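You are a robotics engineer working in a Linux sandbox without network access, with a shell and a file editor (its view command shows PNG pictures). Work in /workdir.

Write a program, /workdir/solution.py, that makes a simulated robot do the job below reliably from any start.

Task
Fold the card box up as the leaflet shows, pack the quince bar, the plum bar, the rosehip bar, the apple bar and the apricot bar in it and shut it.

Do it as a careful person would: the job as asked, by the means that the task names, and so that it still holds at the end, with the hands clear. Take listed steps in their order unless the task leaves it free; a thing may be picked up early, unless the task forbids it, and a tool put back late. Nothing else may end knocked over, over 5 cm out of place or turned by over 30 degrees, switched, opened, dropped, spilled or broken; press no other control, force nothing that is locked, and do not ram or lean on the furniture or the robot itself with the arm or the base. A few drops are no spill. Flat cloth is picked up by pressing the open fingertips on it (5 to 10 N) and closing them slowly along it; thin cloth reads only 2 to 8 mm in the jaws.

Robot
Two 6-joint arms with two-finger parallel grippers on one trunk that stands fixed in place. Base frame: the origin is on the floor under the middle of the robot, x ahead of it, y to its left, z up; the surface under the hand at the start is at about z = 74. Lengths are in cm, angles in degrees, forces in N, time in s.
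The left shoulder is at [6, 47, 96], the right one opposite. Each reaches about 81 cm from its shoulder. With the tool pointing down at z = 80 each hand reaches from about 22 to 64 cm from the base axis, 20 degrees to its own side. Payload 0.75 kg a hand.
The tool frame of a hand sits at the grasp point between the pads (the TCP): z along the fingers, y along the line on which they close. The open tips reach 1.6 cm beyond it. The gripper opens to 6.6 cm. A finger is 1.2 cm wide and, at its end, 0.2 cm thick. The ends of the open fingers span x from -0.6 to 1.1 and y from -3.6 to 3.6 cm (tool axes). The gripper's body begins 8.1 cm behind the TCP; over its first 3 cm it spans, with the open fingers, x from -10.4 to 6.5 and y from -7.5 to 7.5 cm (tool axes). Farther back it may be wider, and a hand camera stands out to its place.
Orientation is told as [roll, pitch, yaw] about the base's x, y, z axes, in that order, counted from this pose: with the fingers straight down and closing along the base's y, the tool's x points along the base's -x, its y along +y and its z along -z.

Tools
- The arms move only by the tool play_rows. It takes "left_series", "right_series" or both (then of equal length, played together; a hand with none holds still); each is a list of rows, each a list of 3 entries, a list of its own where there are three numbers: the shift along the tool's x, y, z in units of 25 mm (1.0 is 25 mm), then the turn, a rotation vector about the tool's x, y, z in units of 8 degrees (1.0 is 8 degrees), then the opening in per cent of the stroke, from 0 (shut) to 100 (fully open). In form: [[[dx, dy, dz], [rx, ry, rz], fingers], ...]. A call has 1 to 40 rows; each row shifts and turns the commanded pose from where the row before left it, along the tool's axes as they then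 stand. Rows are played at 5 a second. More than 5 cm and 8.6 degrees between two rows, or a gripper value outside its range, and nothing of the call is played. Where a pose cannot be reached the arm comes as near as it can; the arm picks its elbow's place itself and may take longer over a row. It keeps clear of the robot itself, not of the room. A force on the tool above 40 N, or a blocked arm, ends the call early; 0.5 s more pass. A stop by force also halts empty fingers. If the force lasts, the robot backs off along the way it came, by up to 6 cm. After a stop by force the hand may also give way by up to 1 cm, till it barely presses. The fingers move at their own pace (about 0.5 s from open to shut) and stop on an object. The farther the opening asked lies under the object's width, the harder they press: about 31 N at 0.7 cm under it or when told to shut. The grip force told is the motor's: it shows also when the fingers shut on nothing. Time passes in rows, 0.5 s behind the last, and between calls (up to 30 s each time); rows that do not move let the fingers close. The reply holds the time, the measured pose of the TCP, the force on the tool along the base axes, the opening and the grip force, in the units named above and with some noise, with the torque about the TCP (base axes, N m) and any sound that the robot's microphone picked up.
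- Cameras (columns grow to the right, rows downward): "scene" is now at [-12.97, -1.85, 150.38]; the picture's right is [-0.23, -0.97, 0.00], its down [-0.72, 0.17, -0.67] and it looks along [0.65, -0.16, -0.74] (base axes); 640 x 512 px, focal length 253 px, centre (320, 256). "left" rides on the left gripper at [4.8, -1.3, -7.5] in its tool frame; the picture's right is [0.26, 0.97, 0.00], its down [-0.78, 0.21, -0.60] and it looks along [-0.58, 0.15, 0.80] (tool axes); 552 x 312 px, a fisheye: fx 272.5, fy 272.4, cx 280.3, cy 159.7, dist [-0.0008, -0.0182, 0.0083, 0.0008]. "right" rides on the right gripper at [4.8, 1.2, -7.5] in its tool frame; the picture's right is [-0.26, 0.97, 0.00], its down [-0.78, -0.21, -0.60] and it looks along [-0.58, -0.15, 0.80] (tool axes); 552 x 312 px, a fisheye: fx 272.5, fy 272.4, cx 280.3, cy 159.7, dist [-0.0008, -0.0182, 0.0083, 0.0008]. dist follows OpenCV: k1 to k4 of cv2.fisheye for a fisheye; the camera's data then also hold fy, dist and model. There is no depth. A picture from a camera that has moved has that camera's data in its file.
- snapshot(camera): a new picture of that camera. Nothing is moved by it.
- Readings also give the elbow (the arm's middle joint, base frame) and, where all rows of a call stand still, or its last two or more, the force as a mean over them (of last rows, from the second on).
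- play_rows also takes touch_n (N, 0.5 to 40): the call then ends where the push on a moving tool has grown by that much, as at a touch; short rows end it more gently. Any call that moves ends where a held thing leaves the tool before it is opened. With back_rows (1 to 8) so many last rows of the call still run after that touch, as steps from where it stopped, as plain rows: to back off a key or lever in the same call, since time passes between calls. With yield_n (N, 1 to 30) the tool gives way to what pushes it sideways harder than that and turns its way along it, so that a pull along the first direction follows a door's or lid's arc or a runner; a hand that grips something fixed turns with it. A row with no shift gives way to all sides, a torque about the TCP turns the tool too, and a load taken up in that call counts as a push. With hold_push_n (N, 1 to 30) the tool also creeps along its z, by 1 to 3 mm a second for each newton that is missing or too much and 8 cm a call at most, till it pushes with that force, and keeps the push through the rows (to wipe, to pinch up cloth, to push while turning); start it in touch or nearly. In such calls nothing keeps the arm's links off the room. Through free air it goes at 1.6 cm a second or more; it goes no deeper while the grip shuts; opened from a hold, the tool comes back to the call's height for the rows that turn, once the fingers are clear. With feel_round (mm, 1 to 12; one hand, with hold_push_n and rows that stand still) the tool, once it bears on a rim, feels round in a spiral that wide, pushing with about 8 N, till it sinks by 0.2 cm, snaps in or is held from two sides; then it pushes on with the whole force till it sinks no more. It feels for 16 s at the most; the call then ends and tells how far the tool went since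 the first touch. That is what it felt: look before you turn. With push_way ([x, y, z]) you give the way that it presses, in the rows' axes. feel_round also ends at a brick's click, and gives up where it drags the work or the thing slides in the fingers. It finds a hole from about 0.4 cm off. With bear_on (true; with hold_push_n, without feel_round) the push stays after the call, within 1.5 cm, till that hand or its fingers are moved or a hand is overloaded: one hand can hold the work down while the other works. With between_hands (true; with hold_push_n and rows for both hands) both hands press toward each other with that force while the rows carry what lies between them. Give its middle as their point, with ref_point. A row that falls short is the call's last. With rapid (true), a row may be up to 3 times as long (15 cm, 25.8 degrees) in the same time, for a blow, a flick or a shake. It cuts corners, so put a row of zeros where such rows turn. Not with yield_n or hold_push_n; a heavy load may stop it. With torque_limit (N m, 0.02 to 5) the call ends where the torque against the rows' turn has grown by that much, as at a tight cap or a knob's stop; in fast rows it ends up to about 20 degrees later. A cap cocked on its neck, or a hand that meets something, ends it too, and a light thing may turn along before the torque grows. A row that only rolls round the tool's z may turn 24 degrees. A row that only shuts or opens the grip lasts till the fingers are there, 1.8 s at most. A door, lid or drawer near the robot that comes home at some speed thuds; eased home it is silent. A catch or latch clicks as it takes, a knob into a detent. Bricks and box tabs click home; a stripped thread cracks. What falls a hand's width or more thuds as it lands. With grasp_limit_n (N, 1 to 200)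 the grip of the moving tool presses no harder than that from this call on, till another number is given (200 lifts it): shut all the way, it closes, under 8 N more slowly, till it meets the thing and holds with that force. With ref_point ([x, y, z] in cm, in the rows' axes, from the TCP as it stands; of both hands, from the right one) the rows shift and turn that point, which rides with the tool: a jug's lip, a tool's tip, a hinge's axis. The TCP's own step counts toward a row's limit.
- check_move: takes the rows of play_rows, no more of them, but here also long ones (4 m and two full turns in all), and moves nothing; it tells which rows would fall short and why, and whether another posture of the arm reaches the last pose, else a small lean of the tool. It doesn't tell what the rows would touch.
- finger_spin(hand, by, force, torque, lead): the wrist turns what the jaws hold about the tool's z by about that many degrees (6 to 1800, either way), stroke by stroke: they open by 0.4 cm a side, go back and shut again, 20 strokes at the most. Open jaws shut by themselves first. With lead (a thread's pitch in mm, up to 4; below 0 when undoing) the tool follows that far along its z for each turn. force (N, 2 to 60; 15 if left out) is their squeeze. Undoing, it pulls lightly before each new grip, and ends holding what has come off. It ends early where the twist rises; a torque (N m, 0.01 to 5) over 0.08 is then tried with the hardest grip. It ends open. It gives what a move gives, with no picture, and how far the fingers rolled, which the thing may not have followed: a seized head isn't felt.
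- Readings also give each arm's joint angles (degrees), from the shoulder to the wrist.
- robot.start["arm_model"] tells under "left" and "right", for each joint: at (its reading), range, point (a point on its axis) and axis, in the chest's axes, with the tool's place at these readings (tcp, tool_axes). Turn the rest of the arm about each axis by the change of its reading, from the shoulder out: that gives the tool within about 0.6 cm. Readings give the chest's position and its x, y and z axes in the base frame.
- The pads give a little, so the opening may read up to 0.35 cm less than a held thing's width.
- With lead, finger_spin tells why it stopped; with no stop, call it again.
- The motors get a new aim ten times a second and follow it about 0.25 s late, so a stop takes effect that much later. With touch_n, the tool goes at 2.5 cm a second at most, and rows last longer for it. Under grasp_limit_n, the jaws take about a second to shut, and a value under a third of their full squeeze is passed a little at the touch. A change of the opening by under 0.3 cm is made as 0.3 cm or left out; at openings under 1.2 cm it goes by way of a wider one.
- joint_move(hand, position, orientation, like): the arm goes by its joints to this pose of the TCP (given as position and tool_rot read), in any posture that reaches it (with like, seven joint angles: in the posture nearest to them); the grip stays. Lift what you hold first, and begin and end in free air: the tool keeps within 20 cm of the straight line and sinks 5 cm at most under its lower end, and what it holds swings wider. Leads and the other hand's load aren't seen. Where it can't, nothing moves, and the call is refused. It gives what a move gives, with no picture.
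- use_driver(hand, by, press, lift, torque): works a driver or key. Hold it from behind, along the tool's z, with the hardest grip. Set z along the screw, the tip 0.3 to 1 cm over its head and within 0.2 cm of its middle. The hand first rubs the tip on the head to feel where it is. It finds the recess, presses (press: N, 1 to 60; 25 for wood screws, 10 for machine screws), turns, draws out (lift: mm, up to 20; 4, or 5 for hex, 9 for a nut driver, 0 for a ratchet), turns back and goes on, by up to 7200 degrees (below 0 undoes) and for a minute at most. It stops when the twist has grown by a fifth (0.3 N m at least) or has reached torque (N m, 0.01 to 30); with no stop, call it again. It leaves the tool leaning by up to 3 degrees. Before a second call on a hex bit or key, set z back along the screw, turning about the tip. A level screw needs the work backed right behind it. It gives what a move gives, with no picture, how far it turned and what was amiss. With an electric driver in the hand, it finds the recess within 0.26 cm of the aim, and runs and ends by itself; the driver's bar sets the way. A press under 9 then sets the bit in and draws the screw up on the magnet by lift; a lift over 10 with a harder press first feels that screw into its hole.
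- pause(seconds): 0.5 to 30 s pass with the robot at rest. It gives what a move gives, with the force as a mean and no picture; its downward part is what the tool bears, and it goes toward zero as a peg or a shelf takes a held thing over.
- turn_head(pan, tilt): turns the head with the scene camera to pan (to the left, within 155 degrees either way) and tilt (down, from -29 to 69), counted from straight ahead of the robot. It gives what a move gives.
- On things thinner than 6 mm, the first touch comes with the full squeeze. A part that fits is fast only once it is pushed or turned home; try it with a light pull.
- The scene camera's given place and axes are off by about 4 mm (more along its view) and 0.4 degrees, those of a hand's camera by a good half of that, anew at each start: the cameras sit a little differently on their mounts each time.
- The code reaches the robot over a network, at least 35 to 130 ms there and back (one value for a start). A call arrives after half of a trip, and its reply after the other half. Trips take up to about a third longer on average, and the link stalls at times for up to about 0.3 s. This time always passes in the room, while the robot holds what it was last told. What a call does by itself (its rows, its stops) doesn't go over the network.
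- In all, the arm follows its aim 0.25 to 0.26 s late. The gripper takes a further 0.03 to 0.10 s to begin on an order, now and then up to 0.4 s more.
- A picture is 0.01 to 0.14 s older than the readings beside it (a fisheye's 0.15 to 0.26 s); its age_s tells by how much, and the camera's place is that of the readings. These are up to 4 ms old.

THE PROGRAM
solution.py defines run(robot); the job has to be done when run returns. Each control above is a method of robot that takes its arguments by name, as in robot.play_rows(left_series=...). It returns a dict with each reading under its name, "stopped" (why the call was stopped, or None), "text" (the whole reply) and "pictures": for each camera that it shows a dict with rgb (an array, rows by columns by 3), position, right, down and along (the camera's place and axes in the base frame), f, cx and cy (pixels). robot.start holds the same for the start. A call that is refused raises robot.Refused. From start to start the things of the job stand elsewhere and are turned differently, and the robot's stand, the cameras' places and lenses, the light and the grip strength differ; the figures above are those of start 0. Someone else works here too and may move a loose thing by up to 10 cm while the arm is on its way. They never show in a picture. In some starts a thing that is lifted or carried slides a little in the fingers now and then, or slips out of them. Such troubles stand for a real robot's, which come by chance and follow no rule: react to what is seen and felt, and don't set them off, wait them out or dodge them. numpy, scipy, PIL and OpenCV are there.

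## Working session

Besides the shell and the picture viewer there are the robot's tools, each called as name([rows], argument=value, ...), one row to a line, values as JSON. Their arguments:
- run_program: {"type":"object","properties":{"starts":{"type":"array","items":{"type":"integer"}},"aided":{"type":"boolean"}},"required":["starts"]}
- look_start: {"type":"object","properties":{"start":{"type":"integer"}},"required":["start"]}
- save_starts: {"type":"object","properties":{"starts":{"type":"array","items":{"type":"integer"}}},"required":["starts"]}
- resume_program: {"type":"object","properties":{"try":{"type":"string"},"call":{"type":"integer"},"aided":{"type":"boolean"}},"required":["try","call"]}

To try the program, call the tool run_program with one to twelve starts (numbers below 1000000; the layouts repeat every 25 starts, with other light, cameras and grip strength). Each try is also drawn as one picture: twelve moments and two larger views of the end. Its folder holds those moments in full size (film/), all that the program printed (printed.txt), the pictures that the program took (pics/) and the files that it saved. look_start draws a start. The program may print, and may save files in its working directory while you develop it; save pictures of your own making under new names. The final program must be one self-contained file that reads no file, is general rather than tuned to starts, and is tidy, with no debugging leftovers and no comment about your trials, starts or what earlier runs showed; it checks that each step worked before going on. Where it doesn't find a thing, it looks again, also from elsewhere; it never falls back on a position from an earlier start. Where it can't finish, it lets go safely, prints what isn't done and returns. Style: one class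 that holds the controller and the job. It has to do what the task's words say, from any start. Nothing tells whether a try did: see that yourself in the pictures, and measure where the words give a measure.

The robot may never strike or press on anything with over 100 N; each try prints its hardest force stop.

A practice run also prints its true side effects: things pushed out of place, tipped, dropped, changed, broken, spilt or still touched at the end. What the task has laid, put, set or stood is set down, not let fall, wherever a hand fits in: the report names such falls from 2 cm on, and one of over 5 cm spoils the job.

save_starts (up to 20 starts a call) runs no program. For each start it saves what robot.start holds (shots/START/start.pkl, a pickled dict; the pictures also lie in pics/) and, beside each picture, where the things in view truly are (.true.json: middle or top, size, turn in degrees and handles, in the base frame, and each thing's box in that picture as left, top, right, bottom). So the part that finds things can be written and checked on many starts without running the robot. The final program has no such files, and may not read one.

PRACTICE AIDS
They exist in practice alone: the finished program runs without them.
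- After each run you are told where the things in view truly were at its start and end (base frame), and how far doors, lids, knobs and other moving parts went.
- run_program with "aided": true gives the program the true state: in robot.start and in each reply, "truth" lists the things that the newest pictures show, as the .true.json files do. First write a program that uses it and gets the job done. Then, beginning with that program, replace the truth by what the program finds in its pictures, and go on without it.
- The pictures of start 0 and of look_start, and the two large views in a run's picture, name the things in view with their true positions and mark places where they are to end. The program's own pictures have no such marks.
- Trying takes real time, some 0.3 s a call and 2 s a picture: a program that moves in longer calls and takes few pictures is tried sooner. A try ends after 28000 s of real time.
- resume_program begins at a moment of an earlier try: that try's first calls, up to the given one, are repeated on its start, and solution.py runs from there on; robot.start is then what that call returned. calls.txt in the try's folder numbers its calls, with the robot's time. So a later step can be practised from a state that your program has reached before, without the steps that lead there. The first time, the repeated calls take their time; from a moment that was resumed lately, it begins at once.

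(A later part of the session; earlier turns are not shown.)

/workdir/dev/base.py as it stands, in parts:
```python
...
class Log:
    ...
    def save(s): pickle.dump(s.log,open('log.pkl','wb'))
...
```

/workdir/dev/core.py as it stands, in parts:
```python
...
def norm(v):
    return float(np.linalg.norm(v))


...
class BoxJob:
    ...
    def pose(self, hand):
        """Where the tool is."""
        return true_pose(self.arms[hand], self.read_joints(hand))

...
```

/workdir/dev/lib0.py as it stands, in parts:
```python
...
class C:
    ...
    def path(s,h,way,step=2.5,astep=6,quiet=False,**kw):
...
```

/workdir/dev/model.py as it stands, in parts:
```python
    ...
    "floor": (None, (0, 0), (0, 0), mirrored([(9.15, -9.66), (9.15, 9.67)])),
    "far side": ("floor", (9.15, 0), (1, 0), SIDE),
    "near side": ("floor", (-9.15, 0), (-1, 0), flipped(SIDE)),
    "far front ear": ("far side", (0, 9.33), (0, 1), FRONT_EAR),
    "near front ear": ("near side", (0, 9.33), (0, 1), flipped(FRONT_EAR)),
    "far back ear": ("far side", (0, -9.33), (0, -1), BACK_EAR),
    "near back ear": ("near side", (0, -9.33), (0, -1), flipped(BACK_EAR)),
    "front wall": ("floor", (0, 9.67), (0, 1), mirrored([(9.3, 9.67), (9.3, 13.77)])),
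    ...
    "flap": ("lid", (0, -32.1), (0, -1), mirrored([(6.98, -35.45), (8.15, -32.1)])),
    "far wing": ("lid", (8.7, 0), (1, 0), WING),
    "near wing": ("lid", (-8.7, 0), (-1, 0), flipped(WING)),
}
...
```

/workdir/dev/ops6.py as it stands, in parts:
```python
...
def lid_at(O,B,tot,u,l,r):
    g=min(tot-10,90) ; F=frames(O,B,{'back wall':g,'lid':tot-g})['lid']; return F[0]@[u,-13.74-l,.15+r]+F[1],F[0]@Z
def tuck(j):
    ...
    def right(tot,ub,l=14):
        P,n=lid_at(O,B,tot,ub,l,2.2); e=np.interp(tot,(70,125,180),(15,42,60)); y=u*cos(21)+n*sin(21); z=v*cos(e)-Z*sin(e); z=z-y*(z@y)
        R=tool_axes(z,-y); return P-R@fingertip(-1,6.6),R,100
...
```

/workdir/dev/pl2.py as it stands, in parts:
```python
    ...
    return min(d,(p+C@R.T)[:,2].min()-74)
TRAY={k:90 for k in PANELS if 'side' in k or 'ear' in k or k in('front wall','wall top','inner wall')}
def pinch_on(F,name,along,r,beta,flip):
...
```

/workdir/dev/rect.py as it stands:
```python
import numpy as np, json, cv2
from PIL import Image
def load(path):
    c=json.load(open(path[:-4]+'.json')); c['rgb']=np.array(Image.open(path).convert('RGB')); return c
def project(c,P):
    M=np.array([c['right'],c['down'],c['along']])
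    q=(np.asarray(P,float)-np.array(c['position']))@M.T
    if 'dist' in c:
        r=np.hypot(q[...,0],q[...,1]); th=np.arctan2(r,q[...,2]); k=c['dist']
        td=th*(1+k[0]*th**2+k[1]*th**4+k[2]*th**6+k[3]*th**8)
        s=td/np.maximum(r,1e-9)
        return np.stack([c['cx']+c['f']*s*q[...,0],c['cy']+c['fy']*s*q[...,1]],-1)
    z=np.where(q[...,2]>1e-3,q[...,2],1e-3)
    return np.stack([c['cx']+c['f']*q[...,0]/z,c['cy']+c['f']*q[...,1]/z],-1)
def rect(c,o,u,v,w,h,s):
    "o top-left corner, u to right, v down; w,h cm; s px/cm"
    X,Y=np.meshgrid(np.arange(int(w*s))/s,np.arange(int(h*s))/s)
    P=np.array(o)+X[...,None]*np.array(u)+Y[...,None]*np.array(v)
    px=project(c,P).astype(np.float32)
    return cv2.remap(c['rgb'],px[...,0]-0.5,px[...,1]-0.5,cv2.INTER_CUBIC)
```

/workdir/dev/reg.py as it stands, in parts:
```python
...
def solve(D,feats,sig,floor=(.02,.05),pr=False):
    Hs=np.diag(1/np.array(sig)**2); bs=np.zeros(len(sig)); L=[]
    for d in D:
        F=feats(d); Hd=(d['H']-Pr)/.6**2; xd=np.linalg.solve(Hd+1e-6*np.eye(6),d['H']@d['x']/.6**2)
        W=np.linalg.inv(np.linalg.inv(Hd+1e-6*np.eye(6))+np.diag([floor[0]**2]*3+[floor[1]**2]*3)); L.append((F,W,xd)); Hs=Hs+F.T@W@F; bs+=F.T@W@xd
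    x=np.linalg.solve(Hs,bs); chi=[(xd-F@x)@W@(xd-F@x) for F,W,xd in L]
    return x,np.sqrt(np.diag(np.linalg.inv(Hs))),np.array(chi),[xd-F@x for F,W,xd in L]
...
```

View /tmp/a.png

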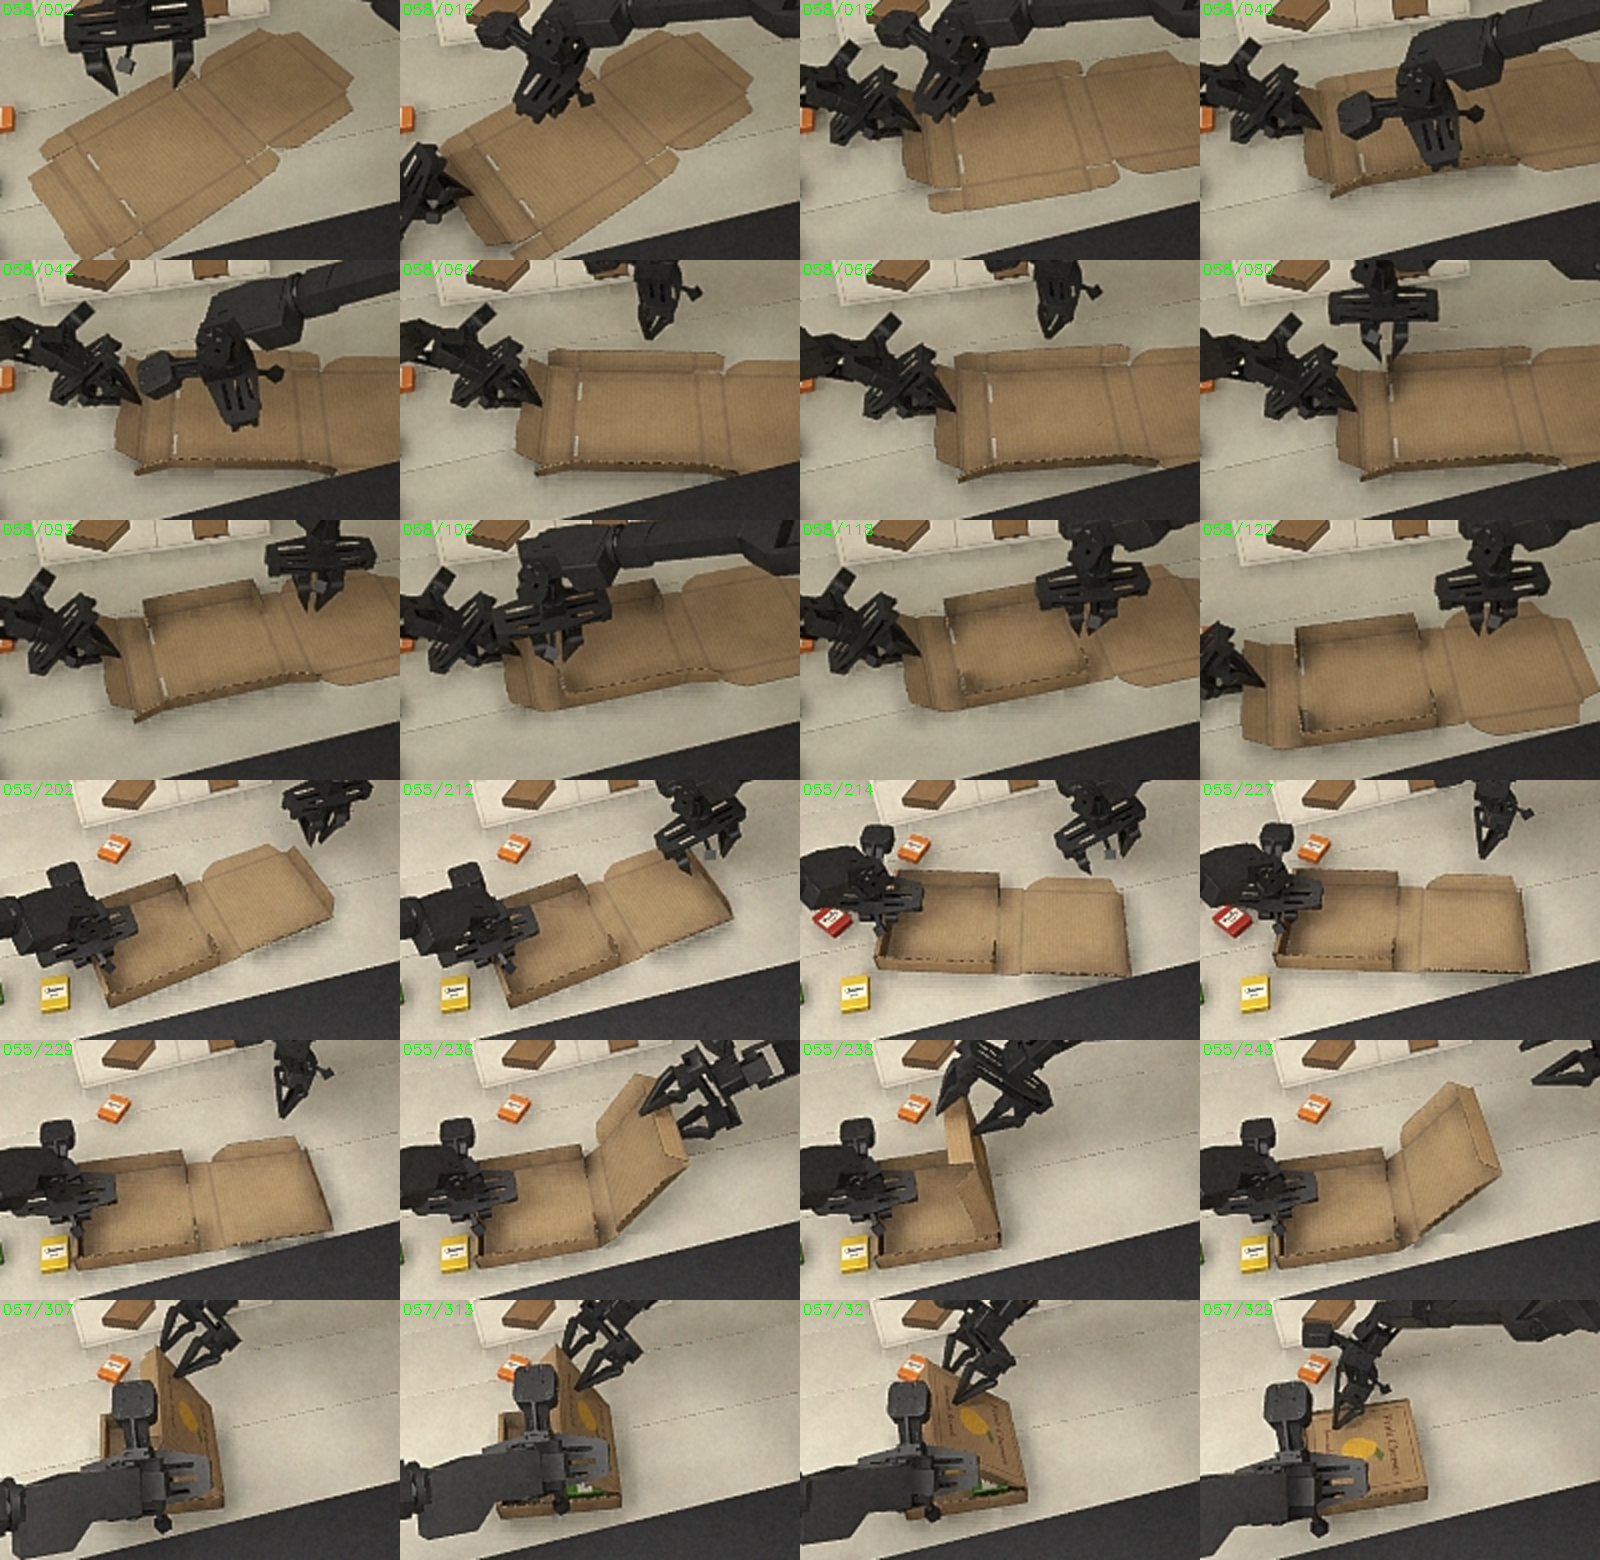

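```bash
cd /workdir; for r in 058_start17 058_start6; do grep -E ' rolled ' runs/$r/all.txt | cut -c1-150; grep expect runs/$r/printed.txt; done; grep -hE -A1 ' rolled ' runs/04[5-8]*/printed.txt | cut -c1-170 | head -8
python3 - <<'E'
import pickle,glob,numpy as np
for d in sorted(glob.glob('runs/0*')):
    try: L=pickle.load(open(d+'/log.pkl','rb'))
    except: continue
    last={}
    for i,(n,kw,r) in enumerate(L):
        if 'clock' in r: rr=r
        for t in r.get('truth') or []:
            if t['name'].endswith(' bar'):
                c=np.array(t['centre']); k=t['name']
                if k in last and np.linalg.norm(c-last[k][0])>1 and c[2]<75 and last[k][0][2]<75: print(d,k,last[k][1],i,last[k][0],c,'left at',np.round(rr['left_position']),rr['clock'])
                last[k]=(c,i)
E
python3 -c "
import json
for x in json.load(open('/workdir/shots/0/pics/000_scene.true.json'))['things'][:7]: print(x)
import pickle
s=pickle.load(open('/workdir/shots/0/start.pkl','rb')); print({k:(v if k!='rgb' else v.shape) for k,v in s['pictures']['left'].items()}); print(s.keys())
"
```

```text
17 rolled  box [ 42.3 -16.9   5.5] [ 1 25 -4] L=0.9 RB=1.3 F=12 T=2.9 I=3.0 B=-1.1
36 rolled  box [ 34.  -18.2   4.7] [ -5 -25 -16] R=78 L=1.4 RF=-11 LF=0.6 RB=-12 LB=1.3 F=14 T=3.3 I=3.2 B=0.7
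   expect [ 43.  -17.1   5.8] [ 1. 26. -4.]
   expect [ 34.5 -18.6   5.8] [ -4. -26. -15.]
17 rolled  box [ 42.4 -16.7   5.6] [ 1 25 -5] R=0.3 RB=0.6 F=14 T=1.5 I=2.5 B=-1.2
36 rolled  box [ 33.9 -18.2   4.3] [ -3 -26 -16] R=81 L=1.4 RF=-13 LF=1.3 RB=-12 LB=1.3 F=15 T=1.0 I=2.2 B=-1.8
   expect [ 42.7 -16.9   5.8] [ 1. 26. -5.]
   expect [ 34.6 -18.5   5.8] [ -3. -26. -15.]
17 rolled  l e[ 0.2 -0.2 -0. ] r[0 0 0] F[-12   7   6] w0.2/33 box [ 42.8 -16.8   5.5] [ 1 25 -4] L=0.7 RB=1.3 LB=1.4 F=12 T=2.7 I=2.7 B=-1.1
   expect [ 43.2 -17.    5.8] [ 1. 26. -4.]
--
36 rolled  l e[-0.3  0.  -0.7] r[1 0 0] F[10 -7 -9] w0.2/33 box [ 34.1 -18.2   4.4] [ -3 -26 -16] R=79 L=1.4 RF=-13 LF=1.0 RB=-12 LB=1.3 F=14 T=2.5 I=2.4 B=-1.7
   expect [ 34.6 -18.4   5.8] [ -3. -26. -15.]
runs/054_start13 plum bar 59 101 [52.4 24.4 74.9] [52.9 29.9 74.9] left at [31.  2. 85.] 481.3
runs/055_start13 plum bar 72 73 [52.4 24.4 74.9] [52.6 26.6 74.9] left at [53. 25. 83.] 471.8
runs/055_start13 plum bar 73 74 [52.6 26.6 74.9] [52.9 29.9 74.9] left at [53. 26. 76.] 473.2
runs/058_start6 apricot bar 105 106 [38.  12.3 74.9] [43.   9.4 74.9] left at [39. 10. 77.] 233.2
runs/058_start6 apricot bar 194 195 [42.8 11.5 74.9] [43.1 12.8 74.9] left at [41.  6. 77.] 383.4
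{'name': 'card box', 'centre': [47.4, -21.2, 74.1], 'size': [18.3, 19.3, 0.3], 'yaw': 168.0, 'tilt': 0, 'foot_top_z': [74.0, 74.3], 'box': [308, 250, 361, 288]}
{'name': 'quince bar', 'centre': [35.8, 7.6, 74.9], 'size': [4.4, 5.8, 1.8], 'yaw': 151.0, 'tilt': 0, 'foot_top_z': [74.0, 75.8], 'box': [249, 299, 270, 316]}
{'name': 'card box inside', 'top': [47.4, -21.4, 74.3], 'size': [15.6, 15.6], 'yaw': 168.0}
{'name': 'plum bar', 'centre': [47.7, 9.8, 74.9], 'size': [4.4, 5.8, 1.8], 'yaw': -104.0, 'tilt': 0, 'foot_top_z': [74.0, 75.8], 'box': [244, 274, 259, 289]}
{'name': 'rosehip bar', 'centre': [33.4, 19.8, 74.9], 'size': [4.4, 5.8, 1.8], 'yaw': -144.0, 'tilt': 0, 'foot_top_z': [74.0, 75.8], 'box': [211, 311, 235, 332]}
{'name': 'apple bar', 'centre': [51.9, 27.9, 74.9], 'size': [4.4, 5.8, 1.8], 'yaw': -105.0, 'tilt': 0, 'foot_top_z': [74.0, 75.8], 'box': [192, 274, 210, 289]}
{'name': 'apricot bar', 'centre': [38.4, 29.1, 74.9], 'size': [4.4, 5.8, 1.8], 'yaw': 132.0, 'tilt': 0, 'foot_top_z': [74.0, 75.8], 'box': [183, 304, 206, 324]}
{'position': array([ 27.75,  12.93, 112.85]), 'right': array([-0.2517,  0.9676,  0.0193]), 'down': array([0.7842, 0.1922, 0.5899]), 'along': array([ 0.5671,  0.1637, -0.8072]), 'f': 272.5, 'cx': 280.3, 'cy': 159.7, 'fy': 272.4, 'dist': array([-0.0008, -0.0182,  0.0083,  0.0008]), 'model': 'fisheye', 'age_s': 0.25, 'rgb': (312, 552, 3)}
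dict_keys(['stopped', 'text', 'clock', 'left_position', 'left_tool_rot', 'left_ft_force', 'left_ft_torque', 'left_gripper_width', 'left_finger_force', 'left_joint angles', 'left_elbow', 'right_position', 'right_tool_rot', 'right_ft_force', 'right_ft_torque', 'right_gripper_width', 'right_finger_force', 'right_joint angles', 'right_elbow', 'chest position', 'chest axes', 'head pan, tilt', 'pictures', 'arm_model'])
```

```bash
cd /workdir; python3 - <<'E'
import sys,glob; sys.path.insert(0,'dev')
from rect import *
fs=['shots/0/pics/000_left.png','shots/21/pics/000_left.png','shots/15/pics/000_left.png','shots/9/pics/000_right.png','shots/21/pics/000_right.png','shots/4/pics/000_right.png']+sorted(glob.glob('runs/033_start6/pics/*right.png'))[2:20:6]
T=[load(f)['rgb'] for f in fs]
Image.fromarray(np.vstack([np.hstack(T[i*3:i*3+3]) for i in range(len(T)//3)])).save('/tmp/a.png')
E
ls runs/033_start6/pics | wc -l
```

```text
98
```

View /tmp/a.png

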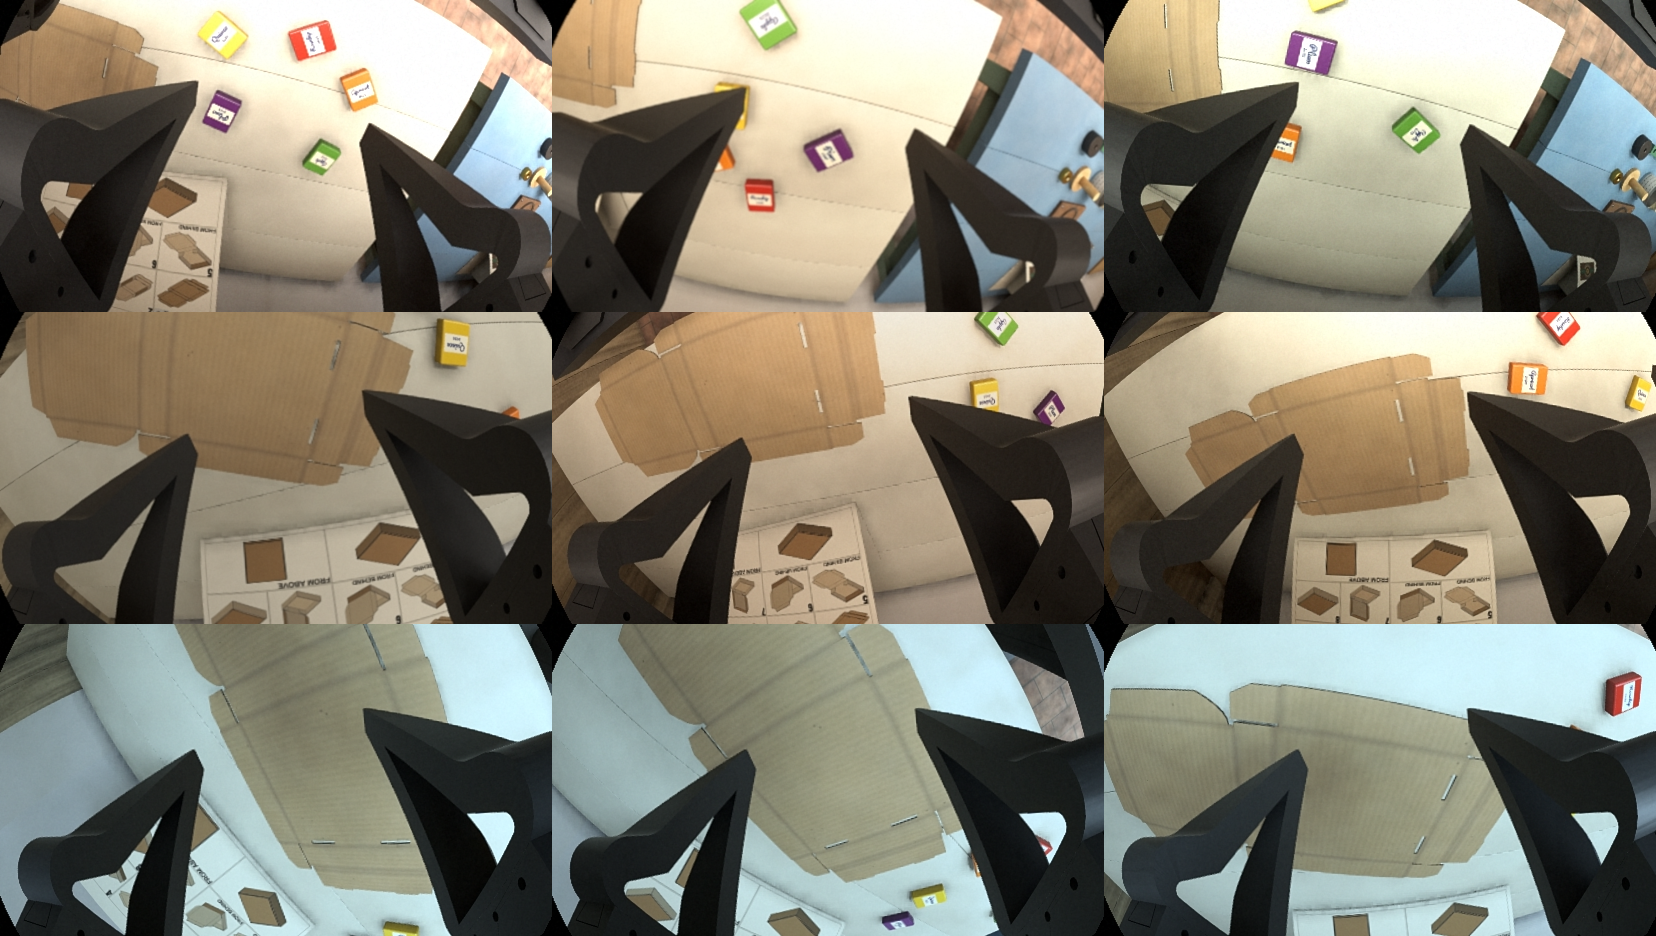

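```bash
mkdir -p /workdir/src; cd /workdir; cat > src/a_maths.py <<'E'
"""Fold a flat card box, pack five bars in it and shut it, with two arms.

Lengths are in cm, angles in degrees, forces in N. The box's own axes are u (to its far side wall),
v (to its front wall, which lies to the robot's left) and up.
"""
from types import SimpleNamespace

import cv2
import numpy as np
from scipy.ndimage import map_coordinates
from scipy.optimize import least_squares
from scipy.spatial.transform import Rotation

X, Y, Z = np.eye(3)
TABLE = 74.0


# ---------------------------------------------------------------------- geometry

def sin(a):
    return np.sin(np.radians(a))


def cos(a):
    return np.cos(np.radians(a))


def norm(v):
    return float(np.linalg.norm(v))


def unit(v):
    return np.asarray(v, float) / np.linalg.norm(v, axis=-1, keepdims=True)


def turn(v):
    """Rotation matrix of a rotation vector."""
    a = np.sqrt(v[0] ** 2 + v[1] ** 2 + v[2] ** 2)
    if a < 1e-9:
        return np.eye(3)
    k = np.array([[0, -v[2], v[1]], [v[2], 0, -v[0]], [-v[1], v[0], 0]]) / a
    return np.eye(3) + sin(a) * k + (1 - cos(a)) * k @ k


def turn_of(m):
    return np.degrees(Rotation.from_matrix(m).as_rotvec())


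def heading(axes):
    return np.degrees(np.arctan2(axes[1, 0] - axes[0, 1], axes[0, 0] + axes[1, 1]))


def tool_axes(z, y):
    """Tool frame with the fingers along z, closing as nearly along y as they can."""
    z = unit(z)
    y = unit(np.asarray(y, float) - z * np.dot(y, z))
    return np.column_stack([np.cross(y, z), y, z])


# ---------------------------------------------------------------------- the arms

HANDS = ("left", "right")
JOINTS = [0, 1, 3, 4, 5, 6]
TOOL_DOWN = np.diag([-1.0, 1.0, -1.0])
JOINT_DRAG = np.array([0.28, 0.65, 0.65, 0.15, 0.2, 0.28])    # how far friction holds a joint back
JOINT_SAG = np.array([0, 0.2, 0.1, 0, 0, 0])
JOINT_STIFFNESS = np.array([0.9, 4.6, 4.0, 0.22, 0.65, 0.2])  # N m per degree
STROKE = 6.6
WRIST = 20.0
# usual size of an arm's errors: joint offsets, the camera's shift and turn, the shoulder's shift and turn
ARM_ERRORS = np.r_[1.5, 1.5, 1.5, 4, 3, 4, [0.2] * 3, [0.25] * 3, [0.5] * 3, [0.4] * 3]
SCENE_ERRORS = np.r_[[0.5] * 3, [0.4] * 3]


def forward(arm, q):
    """Tool position, axes and Jacobian (per degree) of an ideal arm."""
    rot, shift, points, axes = np.eye(3), np.zeros(3), [], []
    for point, axis, angle in zip(arm.points, arm.axes, q - arm.q0):
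        points.append(rot @ point + shift)
        axes.append(rot @ axis)
        rot = rot @ turn(axis * angle)
        shift = points[-1] - rot @ point
    p, axes = rot @ arm.p0 + shift, np.array(axes)
    return p, rot @ arm.R0, np.vstack([np.radians(np.cross(axes, p - np.array(points))).T, axes.T])


def inverse(arm, p, R, q):
    """Joint angles near q that give an ideal arm this pose, or None."""
    q = np.array(q, float)
    for _ in range(40):
        p1, R1, jac = forward(arm, q)
        err = np.r_[p - p1, turn_of(R @ R1.T)]
        if np.abs(err).max() < 2e-3:
            return q
        step = np.linalg.solve(jac.T @ jac + 1e-4 * np.eye(6), jac.T @ err)
        q += step * min(1, 25 / np.abs(step).max())
    return None


def true_pose(arm, q, errors=None):
    """Where the tool really is at these joint readings."""
    errors = arm.errors if errors is None else errors
    p, R, _ = forward(arm, q + errors[:6])
    lean = turn(errors[15:18])
    return arm.shoulder + lean @ (p - arm.shoulder) + errors[12:15], lean @ R


def joints_for(arm, p, R, q):
    """Joint readings near q at which the tool really has this pose, or None."""
    lean = turn(arm.errors[15:18])
    q = inverse(arm, arm.shoulder + lean.T @ (p - arm.errors[12:15] - arm.shoulder), lean.T @ R, q + arm.errors[:6])
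    if q is None:
        return None
    q = (q - arm.errors[:6] + 180) % 360 - 180
    return q if np.all(q > arm.limits[:, 0] + 1) and np.all(q < arm.limits[:, 1] - 1) else None


def posture(arm, p, R):
    """Joint readings for a pose, elbow up and wrist bent down, or None."""
    wrist, now = p - WRIST * R[:, 2] - arm.shoulder, arm.p0 - WRIST * arm.R0[:, 2] - arm.shoulder
    swing = np.degrees(np.arctan2(wrist[1], wrist[0]) - np.arctan2(now[1], now[0]))
    q = np.array([arm.q0[0] + swing * arm.axes[0][2], 10, 90, 0, 70, 0.0])
    R1 = forward(arm, q)[1]
    R1 = turn(turn_of(Rotation.align_vectors([R[:, 2]], [R1[:, 2]])[0].as_matrix())) @ R1
    q[5] = turn_of(R1.T @ R)[2] * np.sign(arm.axes[5] @ arm.R0[:, 2])
    return joints_for(arm, p, R, q)


def stretch(arm, p, R):
    """Distance from the shoulder to the wrist at a tool pose."""
    return norm(p - WRIST * R[:, 2] - arm.shoulder)


def camera_pose(arm, q, errors):
    """Where the hand's camera really is at these joint readings, and its axes."""
    p, R = true_pose(arm, q, errors)
    return p + R @ (arm.mount[0] + errors[6:9]), R @ turn(errors[9:12]) @ arm.mount[1]


def fingertip(side=0, width=0.0):
    """End of a finger's pad in the tool frame; side is +1 or -1 along the tool's y."""
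    return np.array([0.25, side * width / 2, 1.6])


E
cat > src/b_things.py <<'E'
# ---------------------------------------------------------------------- the things

def mirrored(half):
    return half + flipped(half)


def flipped(points):
    return [(-u, v) for u, v in points[::-1]]


def slab(parent, crease, out, outline, thick=0.3):
    """A convex plate, hinged to its parent; all is given on the flat blank."""
    corners = np.c_[outline, np.zeros(len(outline))]
    points, tangents = [], []
    for a, b in zip(corners, np.roll(corners, -1, 0)):
        if norm(b - a) > 0.9:
            for t in np.linspace(0.3, norm(b - a) - 0.3, int(norm(b - a) / 0.45)):
                points += [a + unit(b - a) * t + Z * z for z in (0, thick)]
                tangents += [unit(b - a)] * 2
    faces = np.vstack([np.cross(unit(np.roll(corners, -1, 0) - corners), Z), -Z, Z])
    return SimpleNamespace(
        parent=parent, crease=np.array([*crease, 0.15]), axis=np.cross([*out, 0], Z), faces=faces,
        bounds=np.r_[np.sum(faces[:-2] * corners, 1), 0, thick], middle=corners.mean(0) + Z * thick / 2,
        points=np.reshape(points, (-1, 3)), tangents=np.reshape(tangents, (-1, 3)))


SIDE = [(9.15, -9.33), (13.25, -9.33), (13.25, 9.33), (9.15, 9.33)]
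FRONT_EAR = [(9.45, 9.33), (13.07, 9.33), (13.07, 12.45), (12.08, 14.48), (9.45, 14.48)]
BACK_EAR = [(9.45, -14.02), (12.07, -14.02), (13.06, -12.0), (13.06, -9.33), (9.45, -9.33)]
WING = [(8.7, -31.5), (11.92, -30.2), (11.93, -18.0), (11.5, -16.9), (10.8, -15.65), (9.7, -14.55), (8.7, -14.1)]
TAB = [(3.25, 18.25), (6.8, 18.25), (6.65, 18.53), (3.4, 18.53)]
BOX = {
    "floor": slab(None, (0, 0), (0, 0), mirrored([(9.15, -9.66), (9.15, 9.67)])),
    "far side": slab("floor", (9.15, 0), (1, 0), SIDE),
    "near side": slab("floor", (-9.15, 0), (-1, 0), flipped(SIDE)),
    "far front ear": slab("far side", (0, 9.33), (0, 1), FRONT_EAR),
    "near front ear": slab("near side", (0, 9.33), (0, 1), flipped(FRONT_EAR)),
    "far back ear": slab("far side", (0, -9.33), (0, -1), BACK_EAR),
    "near back ear": slab("near side", (0, -9.33), (0, -1), flipped(BACK_EAR)),
    "front wall": slab("floor", (0, 9.67), (0, 1), mirrored([(9.3, 9.67), (9.3, 13.77)])),
    "wall top": slab("front wall", (0, 13.77), (0, 1), mirrored([(8.85, 13.77), (8.85, 14.45)])),
    "inner wall": slab("wall top", (0, 14.45), (0, 1), mirrored([(8.85, 14.45), (8.63, 18.25)])),
    "far tab": slab("inner wall", (0, 0), (0, 0), TAB),
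    "near tab": slab("inner wall", (0, 0), (0, 0), flipped(TAB)),
    "back wall": slab("floor", (0, -9.66), (0, -1), mirrored([(9.15, -13.74), (9.15, -9.66)])),
    "lid": slab("back wall", (0, -13.74), (0, -1), mirrored([(8.7, -32.1), (8.7, -13.74)])),
    "flap": slab("lid", (0, -32.1), (0, -1), mirrored([(6.98, -35.45), (8.15, -32.1)])),
    "far wing": slab("lid", (8.7, 0), (1, 0), WING),
    "near wing": slab("lid", (-8.7, 0), (-1, 0), flipped(WING)),
}
BAR = {"bar": slab(None, (0, 0), (0, 0), mirrored([(2.2, -2.9), (2.2, 2.9)]), thick=1.8)}


def thing(shape, origin, axes, angles=()):
    return SimpleNamespace(shape=shape, origin=np.array(origin, float), axes=axes, angles=dict(angles))


def frames(it):
    """For each plate, the turn and shift that take points of the flat shape to where they now are."""
    placed = {}
    for name, plate in it.shape.items():
        R, t = placed.get(plate.parent, (it.axes, it.origin))
        fold = turn(plate.axis * it.angles.get(name, 0))
        placed[name] = R @ fold, t + R @ (plate.crease - fold @ plate.crease)
    return placed


def changed(it, change, creases=()):
    """The thing shifted and turned in its own axes by change[:6], and bent at these creases by the rest."""
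    angles = {**it.angles, **{name: it.angles.get(name, 0) + by for name, by in zip(creases, change[6:])}}
    return thing(it.shape, it.origin + it.axes @ change[:3], it.axes @ turn(change[3:6]), angles)


def covers(it, eye, points):
    """Whether the lines of sight from the eye through these points meet the thing."""
    hit = np.zeros(len(points), bool)
    for name, (R, t) in frames(it).items():
        plate = it.shape[name]
        rate = (points - eye) @ R @ plate.faces.T + 1e-12
        at = (plate.bounds - plate.faces @ R.T @ (eye - t)) / rate
        hit |= np.where(rate < 0, at, 0).max(1) < np.where(rate > 0, at, np.inf).min(1)
    return hit


# ---------------------------------------------------------------------- pictures

def make_view(picture, position, axes):
    """A picture, balanced on the pale table, as maps of how pale and how coloured each pixel is."""
    rgb = cv2.GaussianBlur(picture["rgb"].astype(np.float32), (0, 0), 0.6) + 8
    view = SimpleNamespace(position=position, axes=axes, dist=picture.get("dist"),
                           focal=np.array([picture["f"], picture.get("fy", picture["f"])]),
                           centre=np.array([picture["cx"], picture["cy"]]))
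    ground = np.stack(np.meshgrid(np.arange(24, 60), np.arange(-55, 30), TABLE), -1).reshape(-1, 3)
    colours = np.stack([sample(rgb[..., k], project(view, ground)) for k in range(3)], 1)
    colours = colours[np.isfinite(colours[:, 0])]
    colours = colours if len(colours) > 50 else rgb.reshape(-1, 3)
    view.rgb = rgb / np.median(colours[colours[:, 2] >= np.percentile(colours[:, 2], 80)], 0)
    view.pale = view.rgb.min(2)
    view.tint = np.log((view.rgb.max(2) + 0.1) / (view.pale + 0.1))
    return view


def project(view, points):
    q = (points - view.position) @ view.axes
    if view.dist is None:
        return view.centre + view.focal * q[..., :2] / np.maximum(q[..., 2:], 1e-3)
    r = np.maximum(np.hypot(q[..., :1], q[..., 1:2]), 1e-9)
    angle = np.minimum(np.arctan2(r, q[..., 2:]), 1.4)
    return view.centre + view.focal * q[..., :2] / r * angle * np.polyval([*view.dist[::-1], 1], angle ** 2)


def sample(image, pixels):
    return map_coordinates(image, [pixels[..., 1] - 0.5, pixels[..., 0] - 0.5], order=1, cval=np.nan)


def silhouette(it, eye):
    """Points on the thing's outline as seen from the eye: plate, place on it, place, and the way outward."""
    names, local, points, outs = [], [], [], []
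    for name, (R, t) in frames(it).items():
        plate = it.shape[name]
        world = plate.points @ R.T + t
        out = unit(np.cross(world - eye, plate.tangents @ R.T))
        outs.append(out * np.sign(np.sum(out * ((plate.points - plate.middle) @ R.T), 1))[:, None])
        names += [name] * len(world)
        local.append(plate.points)
        points.append(world)
    parts = [np.array(names), np.vstack(local), np.vstack(points), np.vstack(outs)]
    for beyond in (0.02, 0.35, 0.8):
        free = ~covers(it, eye, parts[2] + beyond * parts[3])
        parts = [part[free] for part in parts]
    return parts


def contrast(view, inside, outside):
    """How much the pixels at these places look like a coloured thing beside the pale table, from -1 to 1."""
    a, b = project(view, inside), project(view, outside)
    step = np.clip((sample(view.tint, a) - sample(view.tint, b)) / 0.25, -1, 1)
    return np.nan_to_num(np.where(step > 0, step * (sample(view.pale, b) > sample(view.pale, a)), step))


def best_move(view, it, pivot, moves, margin):
    """The thing, moved by whichever (shift, turn about the pivot) best lays its outline on the picture's."""
    _, _, points, outs = silhouette(it, view.position)
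    keep = slice(None, None, max(1, len(points) // 120))
    turns = Rotation.from_rotvec(moves[:, 3:], degrees=True).as_matrix()
    inside, outside = [(points[keep] + side * margin * outs[keep] - pivot) @ turns.transpose(0, 2, 1)
                       + pivot + moves[:, None, :3] for side in (-1, 1)]
    best = contrast(view, inside, outside).sum(1).argmax()
    return thing(it.shape, pivot + turns[best] @ (it.origin - pivot) + moves[best, :3], turns[best] @ it.axes, it.angles)


def grid(*ranges):
    return np.stack(np.meshgrid(*ranges), -1).reshape(-1, len(ranges)).astype(float)


def find_edges(view, points, outs, reach):
    """Pixels of outline points, their normals, and how far along these an edge against the table lies (or nan)."""
    pixels = project(view, points)
    normals = unit(project(view, points + 0.02 * outs) - pixels + 1e-9)
    steps = np.arange(-reach - 3, reach + 3.1, 0.5)
    line = pixels[:, None] + steps[:, None] * normals[:, None]
    along = normals[:, None, ::-1] * (1, -1)
    pale, tint = [sum(sample(image, line + k * along) for k in (-1, 0, 1)) / 3 for image in (view.pale, view.tint)]
    slope = np.nan_to_num(pale[:, 6:-4] - pale[:, 4:-6])
    real = (tint[:, :-10] - tint[:, 10:] > 0.12) & (pale[:, 10:] > 1.12 * pale[:, :-10]) & (pale[:, 10:] > 0.3)
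    before, here, after = slope[:, :-2], slope[:, 1:-1], slope[:, 2:]
    score = here * (real[:, 1:-1] & (here >= before) & (here > after))
    rows, k = np.arange(len(points)), score.argmax(1)
    fine = 0.25 * (before - after) / np.minimum(before - 2 * here + after, -1e-6)
    return pixels, normals, np.where(score[rows, k] > 0.03, steps[6:-6][k] + fine[rows, k], np.nan)


def fit(views, guess, spread, bends=None, reaches=(6, 4, 3, 2, 2)):
    """Lay a thing's outline on the pictures; spread and bends tell how far pose and creases may be off."""
    creases = list(bends or ())
    prior = np.diag(np.maximum(np.r_[spread, [bends[name] for name in creases]], 1e-3) ** -2.0)
    change = np.zeros(len(prior))
    for reach in reaches:
        it = changed(guess, change, creases)
        nudged = [frames(changed(guess, change + 0.01 * way, creases)) for way in np.eye(len(change))]
        gaps, rates, plates = [], [], []
        for view in views:
            names, local, points, outs = silhouette(it, view.position)
            pixels, normals, gap = find_edges(view, points, outs, reach)
            moved = np.zeros((len(change), len(points), 3))
            for name in set(names):
                moved[:, names == name] = [local[names == name] @ f[name][0].T + f[name][1] for f in nudged]
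            found = np.isfinite(gap)
            rates.append(np.sum((project(view, moved) - pixels) * normals, 2).T[found] / 0.01)
            gaps.append(gap[found])
            plates.append(names[found])
        gap, rate, step = np.concatenate(gaps), np.vstack(rates), np.zeros(len(change))
        for scale in np.maximum(reach / np.array([1.5, 2, 3, 4]), 0.7):
            weight = (1 + ((gap - rate @ step) / scale) ** 2) ** -2
            known = rate.T @ (rate * weight[:, None])
            step = np.linalg.solve(known + prior, rate.T @ (weight * gap) - prior @ change)
        change = change + step
    it = changed(guess, change, creases)
    it.known, it.doubt = known, np.sqrt(np.diag(np.linalg.inv(known + prior)))
    it.matched = list(np.concatenate(plates)[np.abs(gap - rate @ step) < 1.2])
    return it


E
cat > dev/v0.py <<'E'
import sys,glob,json,pickle,time
from PIL import Image
exec(open('/workdir/src/a_maths.py').read()+open('/workdir/src/b_things.py').read())
np.set_printoptions(precision=2,suppress=True,linewidth=200)
def load(path):
    c=json.load(open(path[:-4]+'.json')); c['rgb']=np.array(Image.open(path).convert('RGB')); return c
def vw(c,e=np.zeros(6)): return make_view(c,np.array(c['position'])+e[:3],turn(e[3:])@np.array([c['right'],c['down'],c['along']]).T)
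NAME={'right side':'near side','left side':'far side','right front ear':'near front ear','left front ear':'far front ear','right back ear':'near back ear','left back ear':'far back ear','front wall':'front wall','wall top':'wall top','inner wall':'inner wall','back wall':'back wall','lid':'lid','right lid wing':'near wing','left lid wing':'far wing','lid flap':'flap'}
def true_box(t):
    A={v:t['card box '+k]['now'] for k,v in NAME.items() if 'card box '+k in t}
    K={'card box left side':((9.15,0,.15),-Y),'card box right side':((-9.15,0,.15),Y),'card box front wall':((0,9.67,.15),X),'card box back wall':((0,-9.66,.15),-X)}
    a=[];b=[];da=[];db=[]
    if 'card box' in t: a.append((0,0,.15)); b.append(t['card box']['centre'])
    for k,(p,ax) in K.items():
        if k in t: a.append(p); b.append(t[k]['pivot']); da.append(ax*10); db.append(np.array(t[k]['axis'])*10)
    if len(a)<3: return None
    a=np.array(a);b=np.array(b); B=Rotation.align_vectors(np.vstack([b-b.mean(0),db]),np.vstack([a-a.mean(0),da]))[0].as_matrix(); O=b.mean(0)-B@a.mean(0); O[2]=max(O[2]+.02,74)
    return thing(BOX,O,B,A)
def diff(a,b): return np.r_[b.axes.T@(a.origin-b.origin),turn_of(b.axes.T@a.axes)]
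def draw(c,view,its,k=3,crop=None):
    im=cv2.resize(c['rgb'],None,fx=k,fy=k,interpolation=cv2.INTER_CUBIC); P=[]
    for it in its:
        n,l,p,o=silhouette(it,view.position); px,nr,g=find_edges(view,p,o,3); P.append(px)
        for a,b in zip(px,g):
            if abs(a).max()<2000: cv2.circle(im,tuple((a*k).astype(int)),1,(0,255,0) if abs(b)<1.2 else (255,0,0) if np.isfinite(b) else (0,0,255),-1)
    if crop:
        m=(np.vstack(P).mean(0)*k).astype(int); x=int(np.clip(m[0]-crop[0]//2,0,im.shape[1]-crop[0])); y=int(np.clip(m[1]-crop[1]//2,0,im.shape[0]-crop[1])); im=im[y:y+crop[1],x:x+crop[0]]
    return im
def tile(T,n):
    T=T+[T[0]*0]*(-len(T)%n); Image.fromarray(np.vstack([np.hstack(T[i:i+n]) for i in range(0,len(T),n)])).save('/tmp/a.png')
E
cat > /tmp/t1.py <<'E'
exec(open('/workdir/dev/v0.py').read())
for n in range(25):
    c=load(f'/workdir/shots/{n}/pics/000_scene.png'); t={x['name']:x for x in json.load(open(f'/workdir/shots/{n}/pics/000_scene.true.json'))['things']}; tb=true_box(t)
    t0=time.time(); v=vw(c); g=thing(BOX,(40,-18,74),np.eye(3))
    g=best_move(v,g,g.origin,grid(np.arange(-16,21,2.5),np.arange(-24,25,2.5),0,0,0,np.arange(-60,61,7.5)),1.8)
    g=best_move(v,g,g.origin,grid(np.arange(-2,2.1,1),np.arange(-2,2.1,1),0,0,0,np.arange(-6,7,2)),.8); t1=time.time()
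    it=fit([v],g,[2,2,0,0,0,5]); print(n,diff(it,tb)[[0,1,5]],len(it.matched),it.doubt[[0,1,5]],'%.1f %.1f'%(t1-t0,time.time()-t1))
E
python3 /tmp/t1.py
```

```text
0 [-0.95  0.15 -0.13] 236 [0.05 0.06 0.17] 0.3 0.1
1 [0.08 0.42 0.08] 312 [0.04 0.05 0.14] 0.2 0.1
2 [-0.42  0.37 -0.24] 198 [0.04 0.04 0.13] 0.2 0.1
3 [-0.84 -0.08 -0.21] 247 [0.04 0.05 0.15] 0.2 0.1
4 [-0.65  0.41 -0.04] 311 [0.03 0.04 0.11] 0.2 0.1
5 [-0.31  0.06  0.23] 358 [0.03 0.03 0.1 ] 0.2 0.1
6 [0.21 0.84 0.2 ] 291 [0.04 0.04 0.12] 0.2 0.1
7 [ 0.11 -0.34  0.22] 364 [0.03 0.03 0.1 ] 0.2 0.1
8 [-0.13  0.33 -0.13] 326 [0.03 0.04 0.1 ] 0.2 0.1
9 [ 0.41 -0.03  0.37] 261 [0.04 0.05 0.15] 0.2 0.1
10 [-0.01 -0.55 -0.62] 220 [0.04 0.03 0.12] 0.2 0.1
11 [-0.33 -0.12  0.25] 195 [0.04 0.04 0.13] 0.2 0.1
12 [-0.92  0.03 -0.35] 299 [0.05 0.04 0.15] 0.2 0.1
13 [ 0.79 -0.55 -0.22] 313 [0.03 0.05 0.12] 0.2 0.1
14 [-0.16  0.65  0.22] 312 [0.04 0.04 0.14] 0.2 0.1
15 [-1.42  0.47 -0.72] 271 [0.04 0.06 0.14] 0.2 0.1
16 [-0.18 -0.56  0.  ] 325 [0.03 0.03 0.1 ] 0.2 0.1
17 [-0.65  0.55  0.05] 300 [0.03 0.04 0.1 ] 0.3 0.1
18 [-0.61  0.07  0.36] 229 [0.04 0.05 0.14] 0.2 0.1
19 [-0.74 -0.3   0.06] 247 [0.04 0.04 0.1 ] 0.2 0.1
20 [ 0.3  -0.07 -0.27] 282 [0.03 0.03 0.1 ] 0.2 0.1
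21 [-0.4   0.23  0.02] 231 [0.04 0.04 0.13] 0.2 0.1
22 [-0.26 -0.13 -0.24] 287 [0.04 0.04 0.12] 0.2 0.1
23 [-0.04  0.31  0.12] 312 [0.04 0.04 0.13] 0.2 0.1
24 [0.36 0.92 0.7 ] 317 [0.04 0.04 0.16] 0.2 0.1
```

```bash
cd /workdir; cat >> src/b_things.py <<'E'
def sighting(view, it, q=None):
    """What a fit tells of a camera's place: the thing's pose in the camera's axes, and how far to trust it."""
    scatter = np.linalg.inv(it.known / 0.8 ** 2 + 1e-3 * np.eye(6)) + np.diag(np.r_[[0.04] * 3, [0.08] * 3] ** 2)
    return (q, view.axes.T @ (it.origin - view.position), view.axes.T @ it.axes,
            np.linalg.cholesky(np.linalg.inv(scatter)).T)


def camera_errors(camera, usual, blank, sightings):
    """The errors for which camera(q, errors) sees the blank where it lies, and each sighting's misfit."""
    def misfit(errors):
        parts = []
        for q, offset, axes, trust in sightings:
            p, R = camera(q, errors)
            parts.append(trust @ np.r_[blank.axes.T @ (p + R @ offset - blank.origin), turn_of(blank.axes.T @ R @ axes)])
        return np.r_[np.concatenate(parts), errors / usual]

    best = least_squares(misfit, np.zeros(len(usual)), x_scale=usual, max_nfev=10)
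    return best.x, np.linalg.norm(best.fun[:-len(usual)].reshape(-1, 6), axis=1)


E
sed -i 's/\[0.2\] \* 3, \[0.25\] \* 3, \[0.5\] \* 3, \[0.4\] \* 3\]/[0.2] * 3, [0.25] * 3, [0.8] * 3, [0.5] * 3]/' src/a_maths.py
cat >> dev/v0.py <<'E'
def mkarm(st,name):
    model,chest=st['arm_model'][name],np.array(st['chest position'])
    a=SimpleNamespace(name=name,q0=np.array(model['at'])[JOINTS],points=np.array(model['point'])[JOINTS]+chest,axes=np.array([unit(model['axis'][j]) for j in JOINTS]),limits=np.array(model['range'])[JOINTS],p0=np.array(model['tcp'])+chest,R0=Rotation.from_matrix(np.array(model['tool_axes']).T).as_matrix(),errors=np.zeros(18)); a.shoulder=a.points[1]; return a
def readq(a,r):
    R=Rotation.from_euler('xyz',r[a.name+'_tool_rot'],degrees=True).as_matrix()@TOOL_DOWN; return inverse(a,np.array(r[a.name+'_position']),R,np.array(r[a.name+'_joint angles'])[JOINTS])
def ortho(c): return Rotation.from_matrix(np.array([c['right'],c['down'],c['along']]).T).as_matrix()
def setup(n):
    st=pickle.load(open(f'/workdir/shots/{n}/start.pkl','rb')); A={}
    for h in HANDS:
        a=A[h]=mkarm(st,h); p,R,_=forward(a,a.q0); c=st['pictures'][h]; a.mount=R.T@(c['position']-p),R.T@ortho(c)
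    return st,A
def pics(run):
    "(call index, camera, file)"
    L=pickle.load(open(f'/workdir/runs/{run}/log.pkl','rb')); fs=sorted(f for f in glob.glob(f'/workdir/runs/{run}/pics/*.png') if '/000_' not in f); S=[(i,e[1]['camera']) for i,e in enumerate(L) if e[0]=='snapshot']
    assert len(S)==len(fs),(len(S),len(fs)); return L,[(i,h,f) for (i,h),f in zip(S,fs)]
def reading(L,i):
    while 'left_position' not in L[i][2]: i-=1
    return L[i][2]
E
cat > /tmp/t2.py <<'E'
exec(open('/workdir/dev/v0.py').read())
OUT={}
for n in (13,17,6):
    st,A=setup(n); L,P=pics(f'033_start{n}'); t={}
    for c in ('left','right','scene'): t.update({x['name']:x for x in json.load(open(f'/workdir/shots/{n}/pics/000_{c}.true.json'))['things']})
    tb=true_box(t); tb.angles={}
    for h in HANDS:
        a=A[h]; S=[]; info=[]
        for i,hh,f in P:
            if hh!=h: continue
            c=load(f); q=readq(a,reading(L,i)); t0=time.time(); v=make_view(c,*camera_pose(a,q,a.errors)); mv=grid(0,0,0,np.arange(-10,11,1.5),np.arange(-10,11,1.5),(-5,0,5)); mv[:,3:]=mv[:,3:]@v.axes.T
            g=best_move(v,tb,v.position,mv,.7); it=fit([v],g,[5,5,5,15,15,15],reaches=(14,10,6,4,3,2))
            if len(it.matched)>60: S.append(sighting(v,it,q))
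            info.append(len(it.matched))
        e,m=camera_errors(lambda q,e:camera_pose(a,q,e),ARM_ERRORS,tb,S); print(n,h,len(info),len(S),np.percentile(info,[0,25,50,100]),'misfit',np.percentile(m,[50,90,100]),'%.1f'%(time.time()-t0)); print('   ',e); OUT[n,h]=(a,tb,S,e,m)
pickle.dump(OUT,open('/tmp/cal033.pkl','wb'))
print(json.load(open('/workdir/dev/cal.json')))
E
python3 /tmp/t2.py
```

```text
13 left 22 22 [ 67.  131.  148.5 225. ] misfit [1.66 2.33 3.02] 0.8
    [ 1.36 -0.48 -0.8  -4.6   1.43  2.35 -0.31  0.09  0.32 -0.12  0.05 -0.01  0.05 -0.48 -0.02  0.41  0.79 -0.15]
13 right 22 22 [ 77.  99. 145. 270.] misfit [2.68 5.03 8.24] 0.7
    [ 0.79  0.2  -0.11 -2.65 -0.56  3.25 -0.32  0.14  0.17  0.11 -0.05 -0.02 -0.26  0.14 -0.05 -0.03 -0.09  0.09]
17 left 10 10 [ 96.   142.25 154.   240.  ] misfit [1.26 1.48 1.53] 0.4
    [ 0.03 -0.72 -0.18 -0.18  0.9   5.43  0.17  0.03 -0.28  0.23  0.23 -0.03  0.22 -0.2   0.    0.32  0.62 -0.  ]
17 right 22 22 [ 64.   108.25 136.5  205.  ] misfit [3.37 4.45 5.83] 0.8
    [ 0.06  0.28 -0.77 -0.64  0.18  7.37 -0.43  0.03  0.04  0.   -0.24  0.01 -0.35  0.2  -0.09 -0.05  0.05  0.01]
6 left 22 21 [  0.   177.75 204.   276.  ] misfit [1.53 2.25 3.6 ] 0.7
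    [ 0.33  0.09 -0.08 -0.85  2.08 -0.73  0.21  0.1  -0.16  0.17  0.12 -0.02  0.62 -0.09 -0.02  0.11 -0.11 -0.04]
6 right 22 21 [  6.   120.25 135.5  210.  ] misfit [3.45 4.56 5.43] 0.8
    [ 1.02 -0.15 -0.07 -4.44  1.87 -2.65  0.11  0.14 -0.04  0.28 -0.06 -0.02  0.51  0.62 -0.11 -0.55  0.08  0.11]
{'13': {'right': [0.819, 0.206, -0.077, -2.691, -0.57, 3.21, -0.267, 0.129, 0.212, 0.001, -0.023, 0.002, -0.193, 0.16, 0.024, -0.076, -0.092, 0.058], 'left': [1.505, -0.26, -0.914, -4.63, 1.435, 2.43, -0.26, 0.125, 0.267, -0.191, 0.063, -0.008, 0.146, -0.419, -0.086, 0.25, 0.756, -0.107]}, '17': {'right': [0.101, 0.625, -0.893, -0.646, 0.124, 7.375, -0.389, -0.101, 0.014, 0.034, -0.171, 0.034, -0.393, 0.246, -0.084, 0.071, -0.164, 0.007], 'left': [-0.086, -0.755, -0.247, -0.169, 0.955, 5.358, 0.231, -0.024, -0.364, 0.267, 0.252, -0.031, 0.133, -0.231, -0.038, 0.482, 0.577, 0.006]}, '6': {'right': [1.13, -0.166, -0.072, -4.453, 1.94, -2.61, 0.081, 0.133, -0.036, 0.246, -0.118, -0.044, 0.557, 0.58, -0.12, -0.563, 0.116, 0.08], 'left': [0.252, 0.156, -0.095, -0.814, 2.107, -0.725, 0.13, 0.079, -0.232, 0.169, 0.092, -0.007, 0.461, -0.168, -0.134, 0.083, -0.201, -0.018]}}
```

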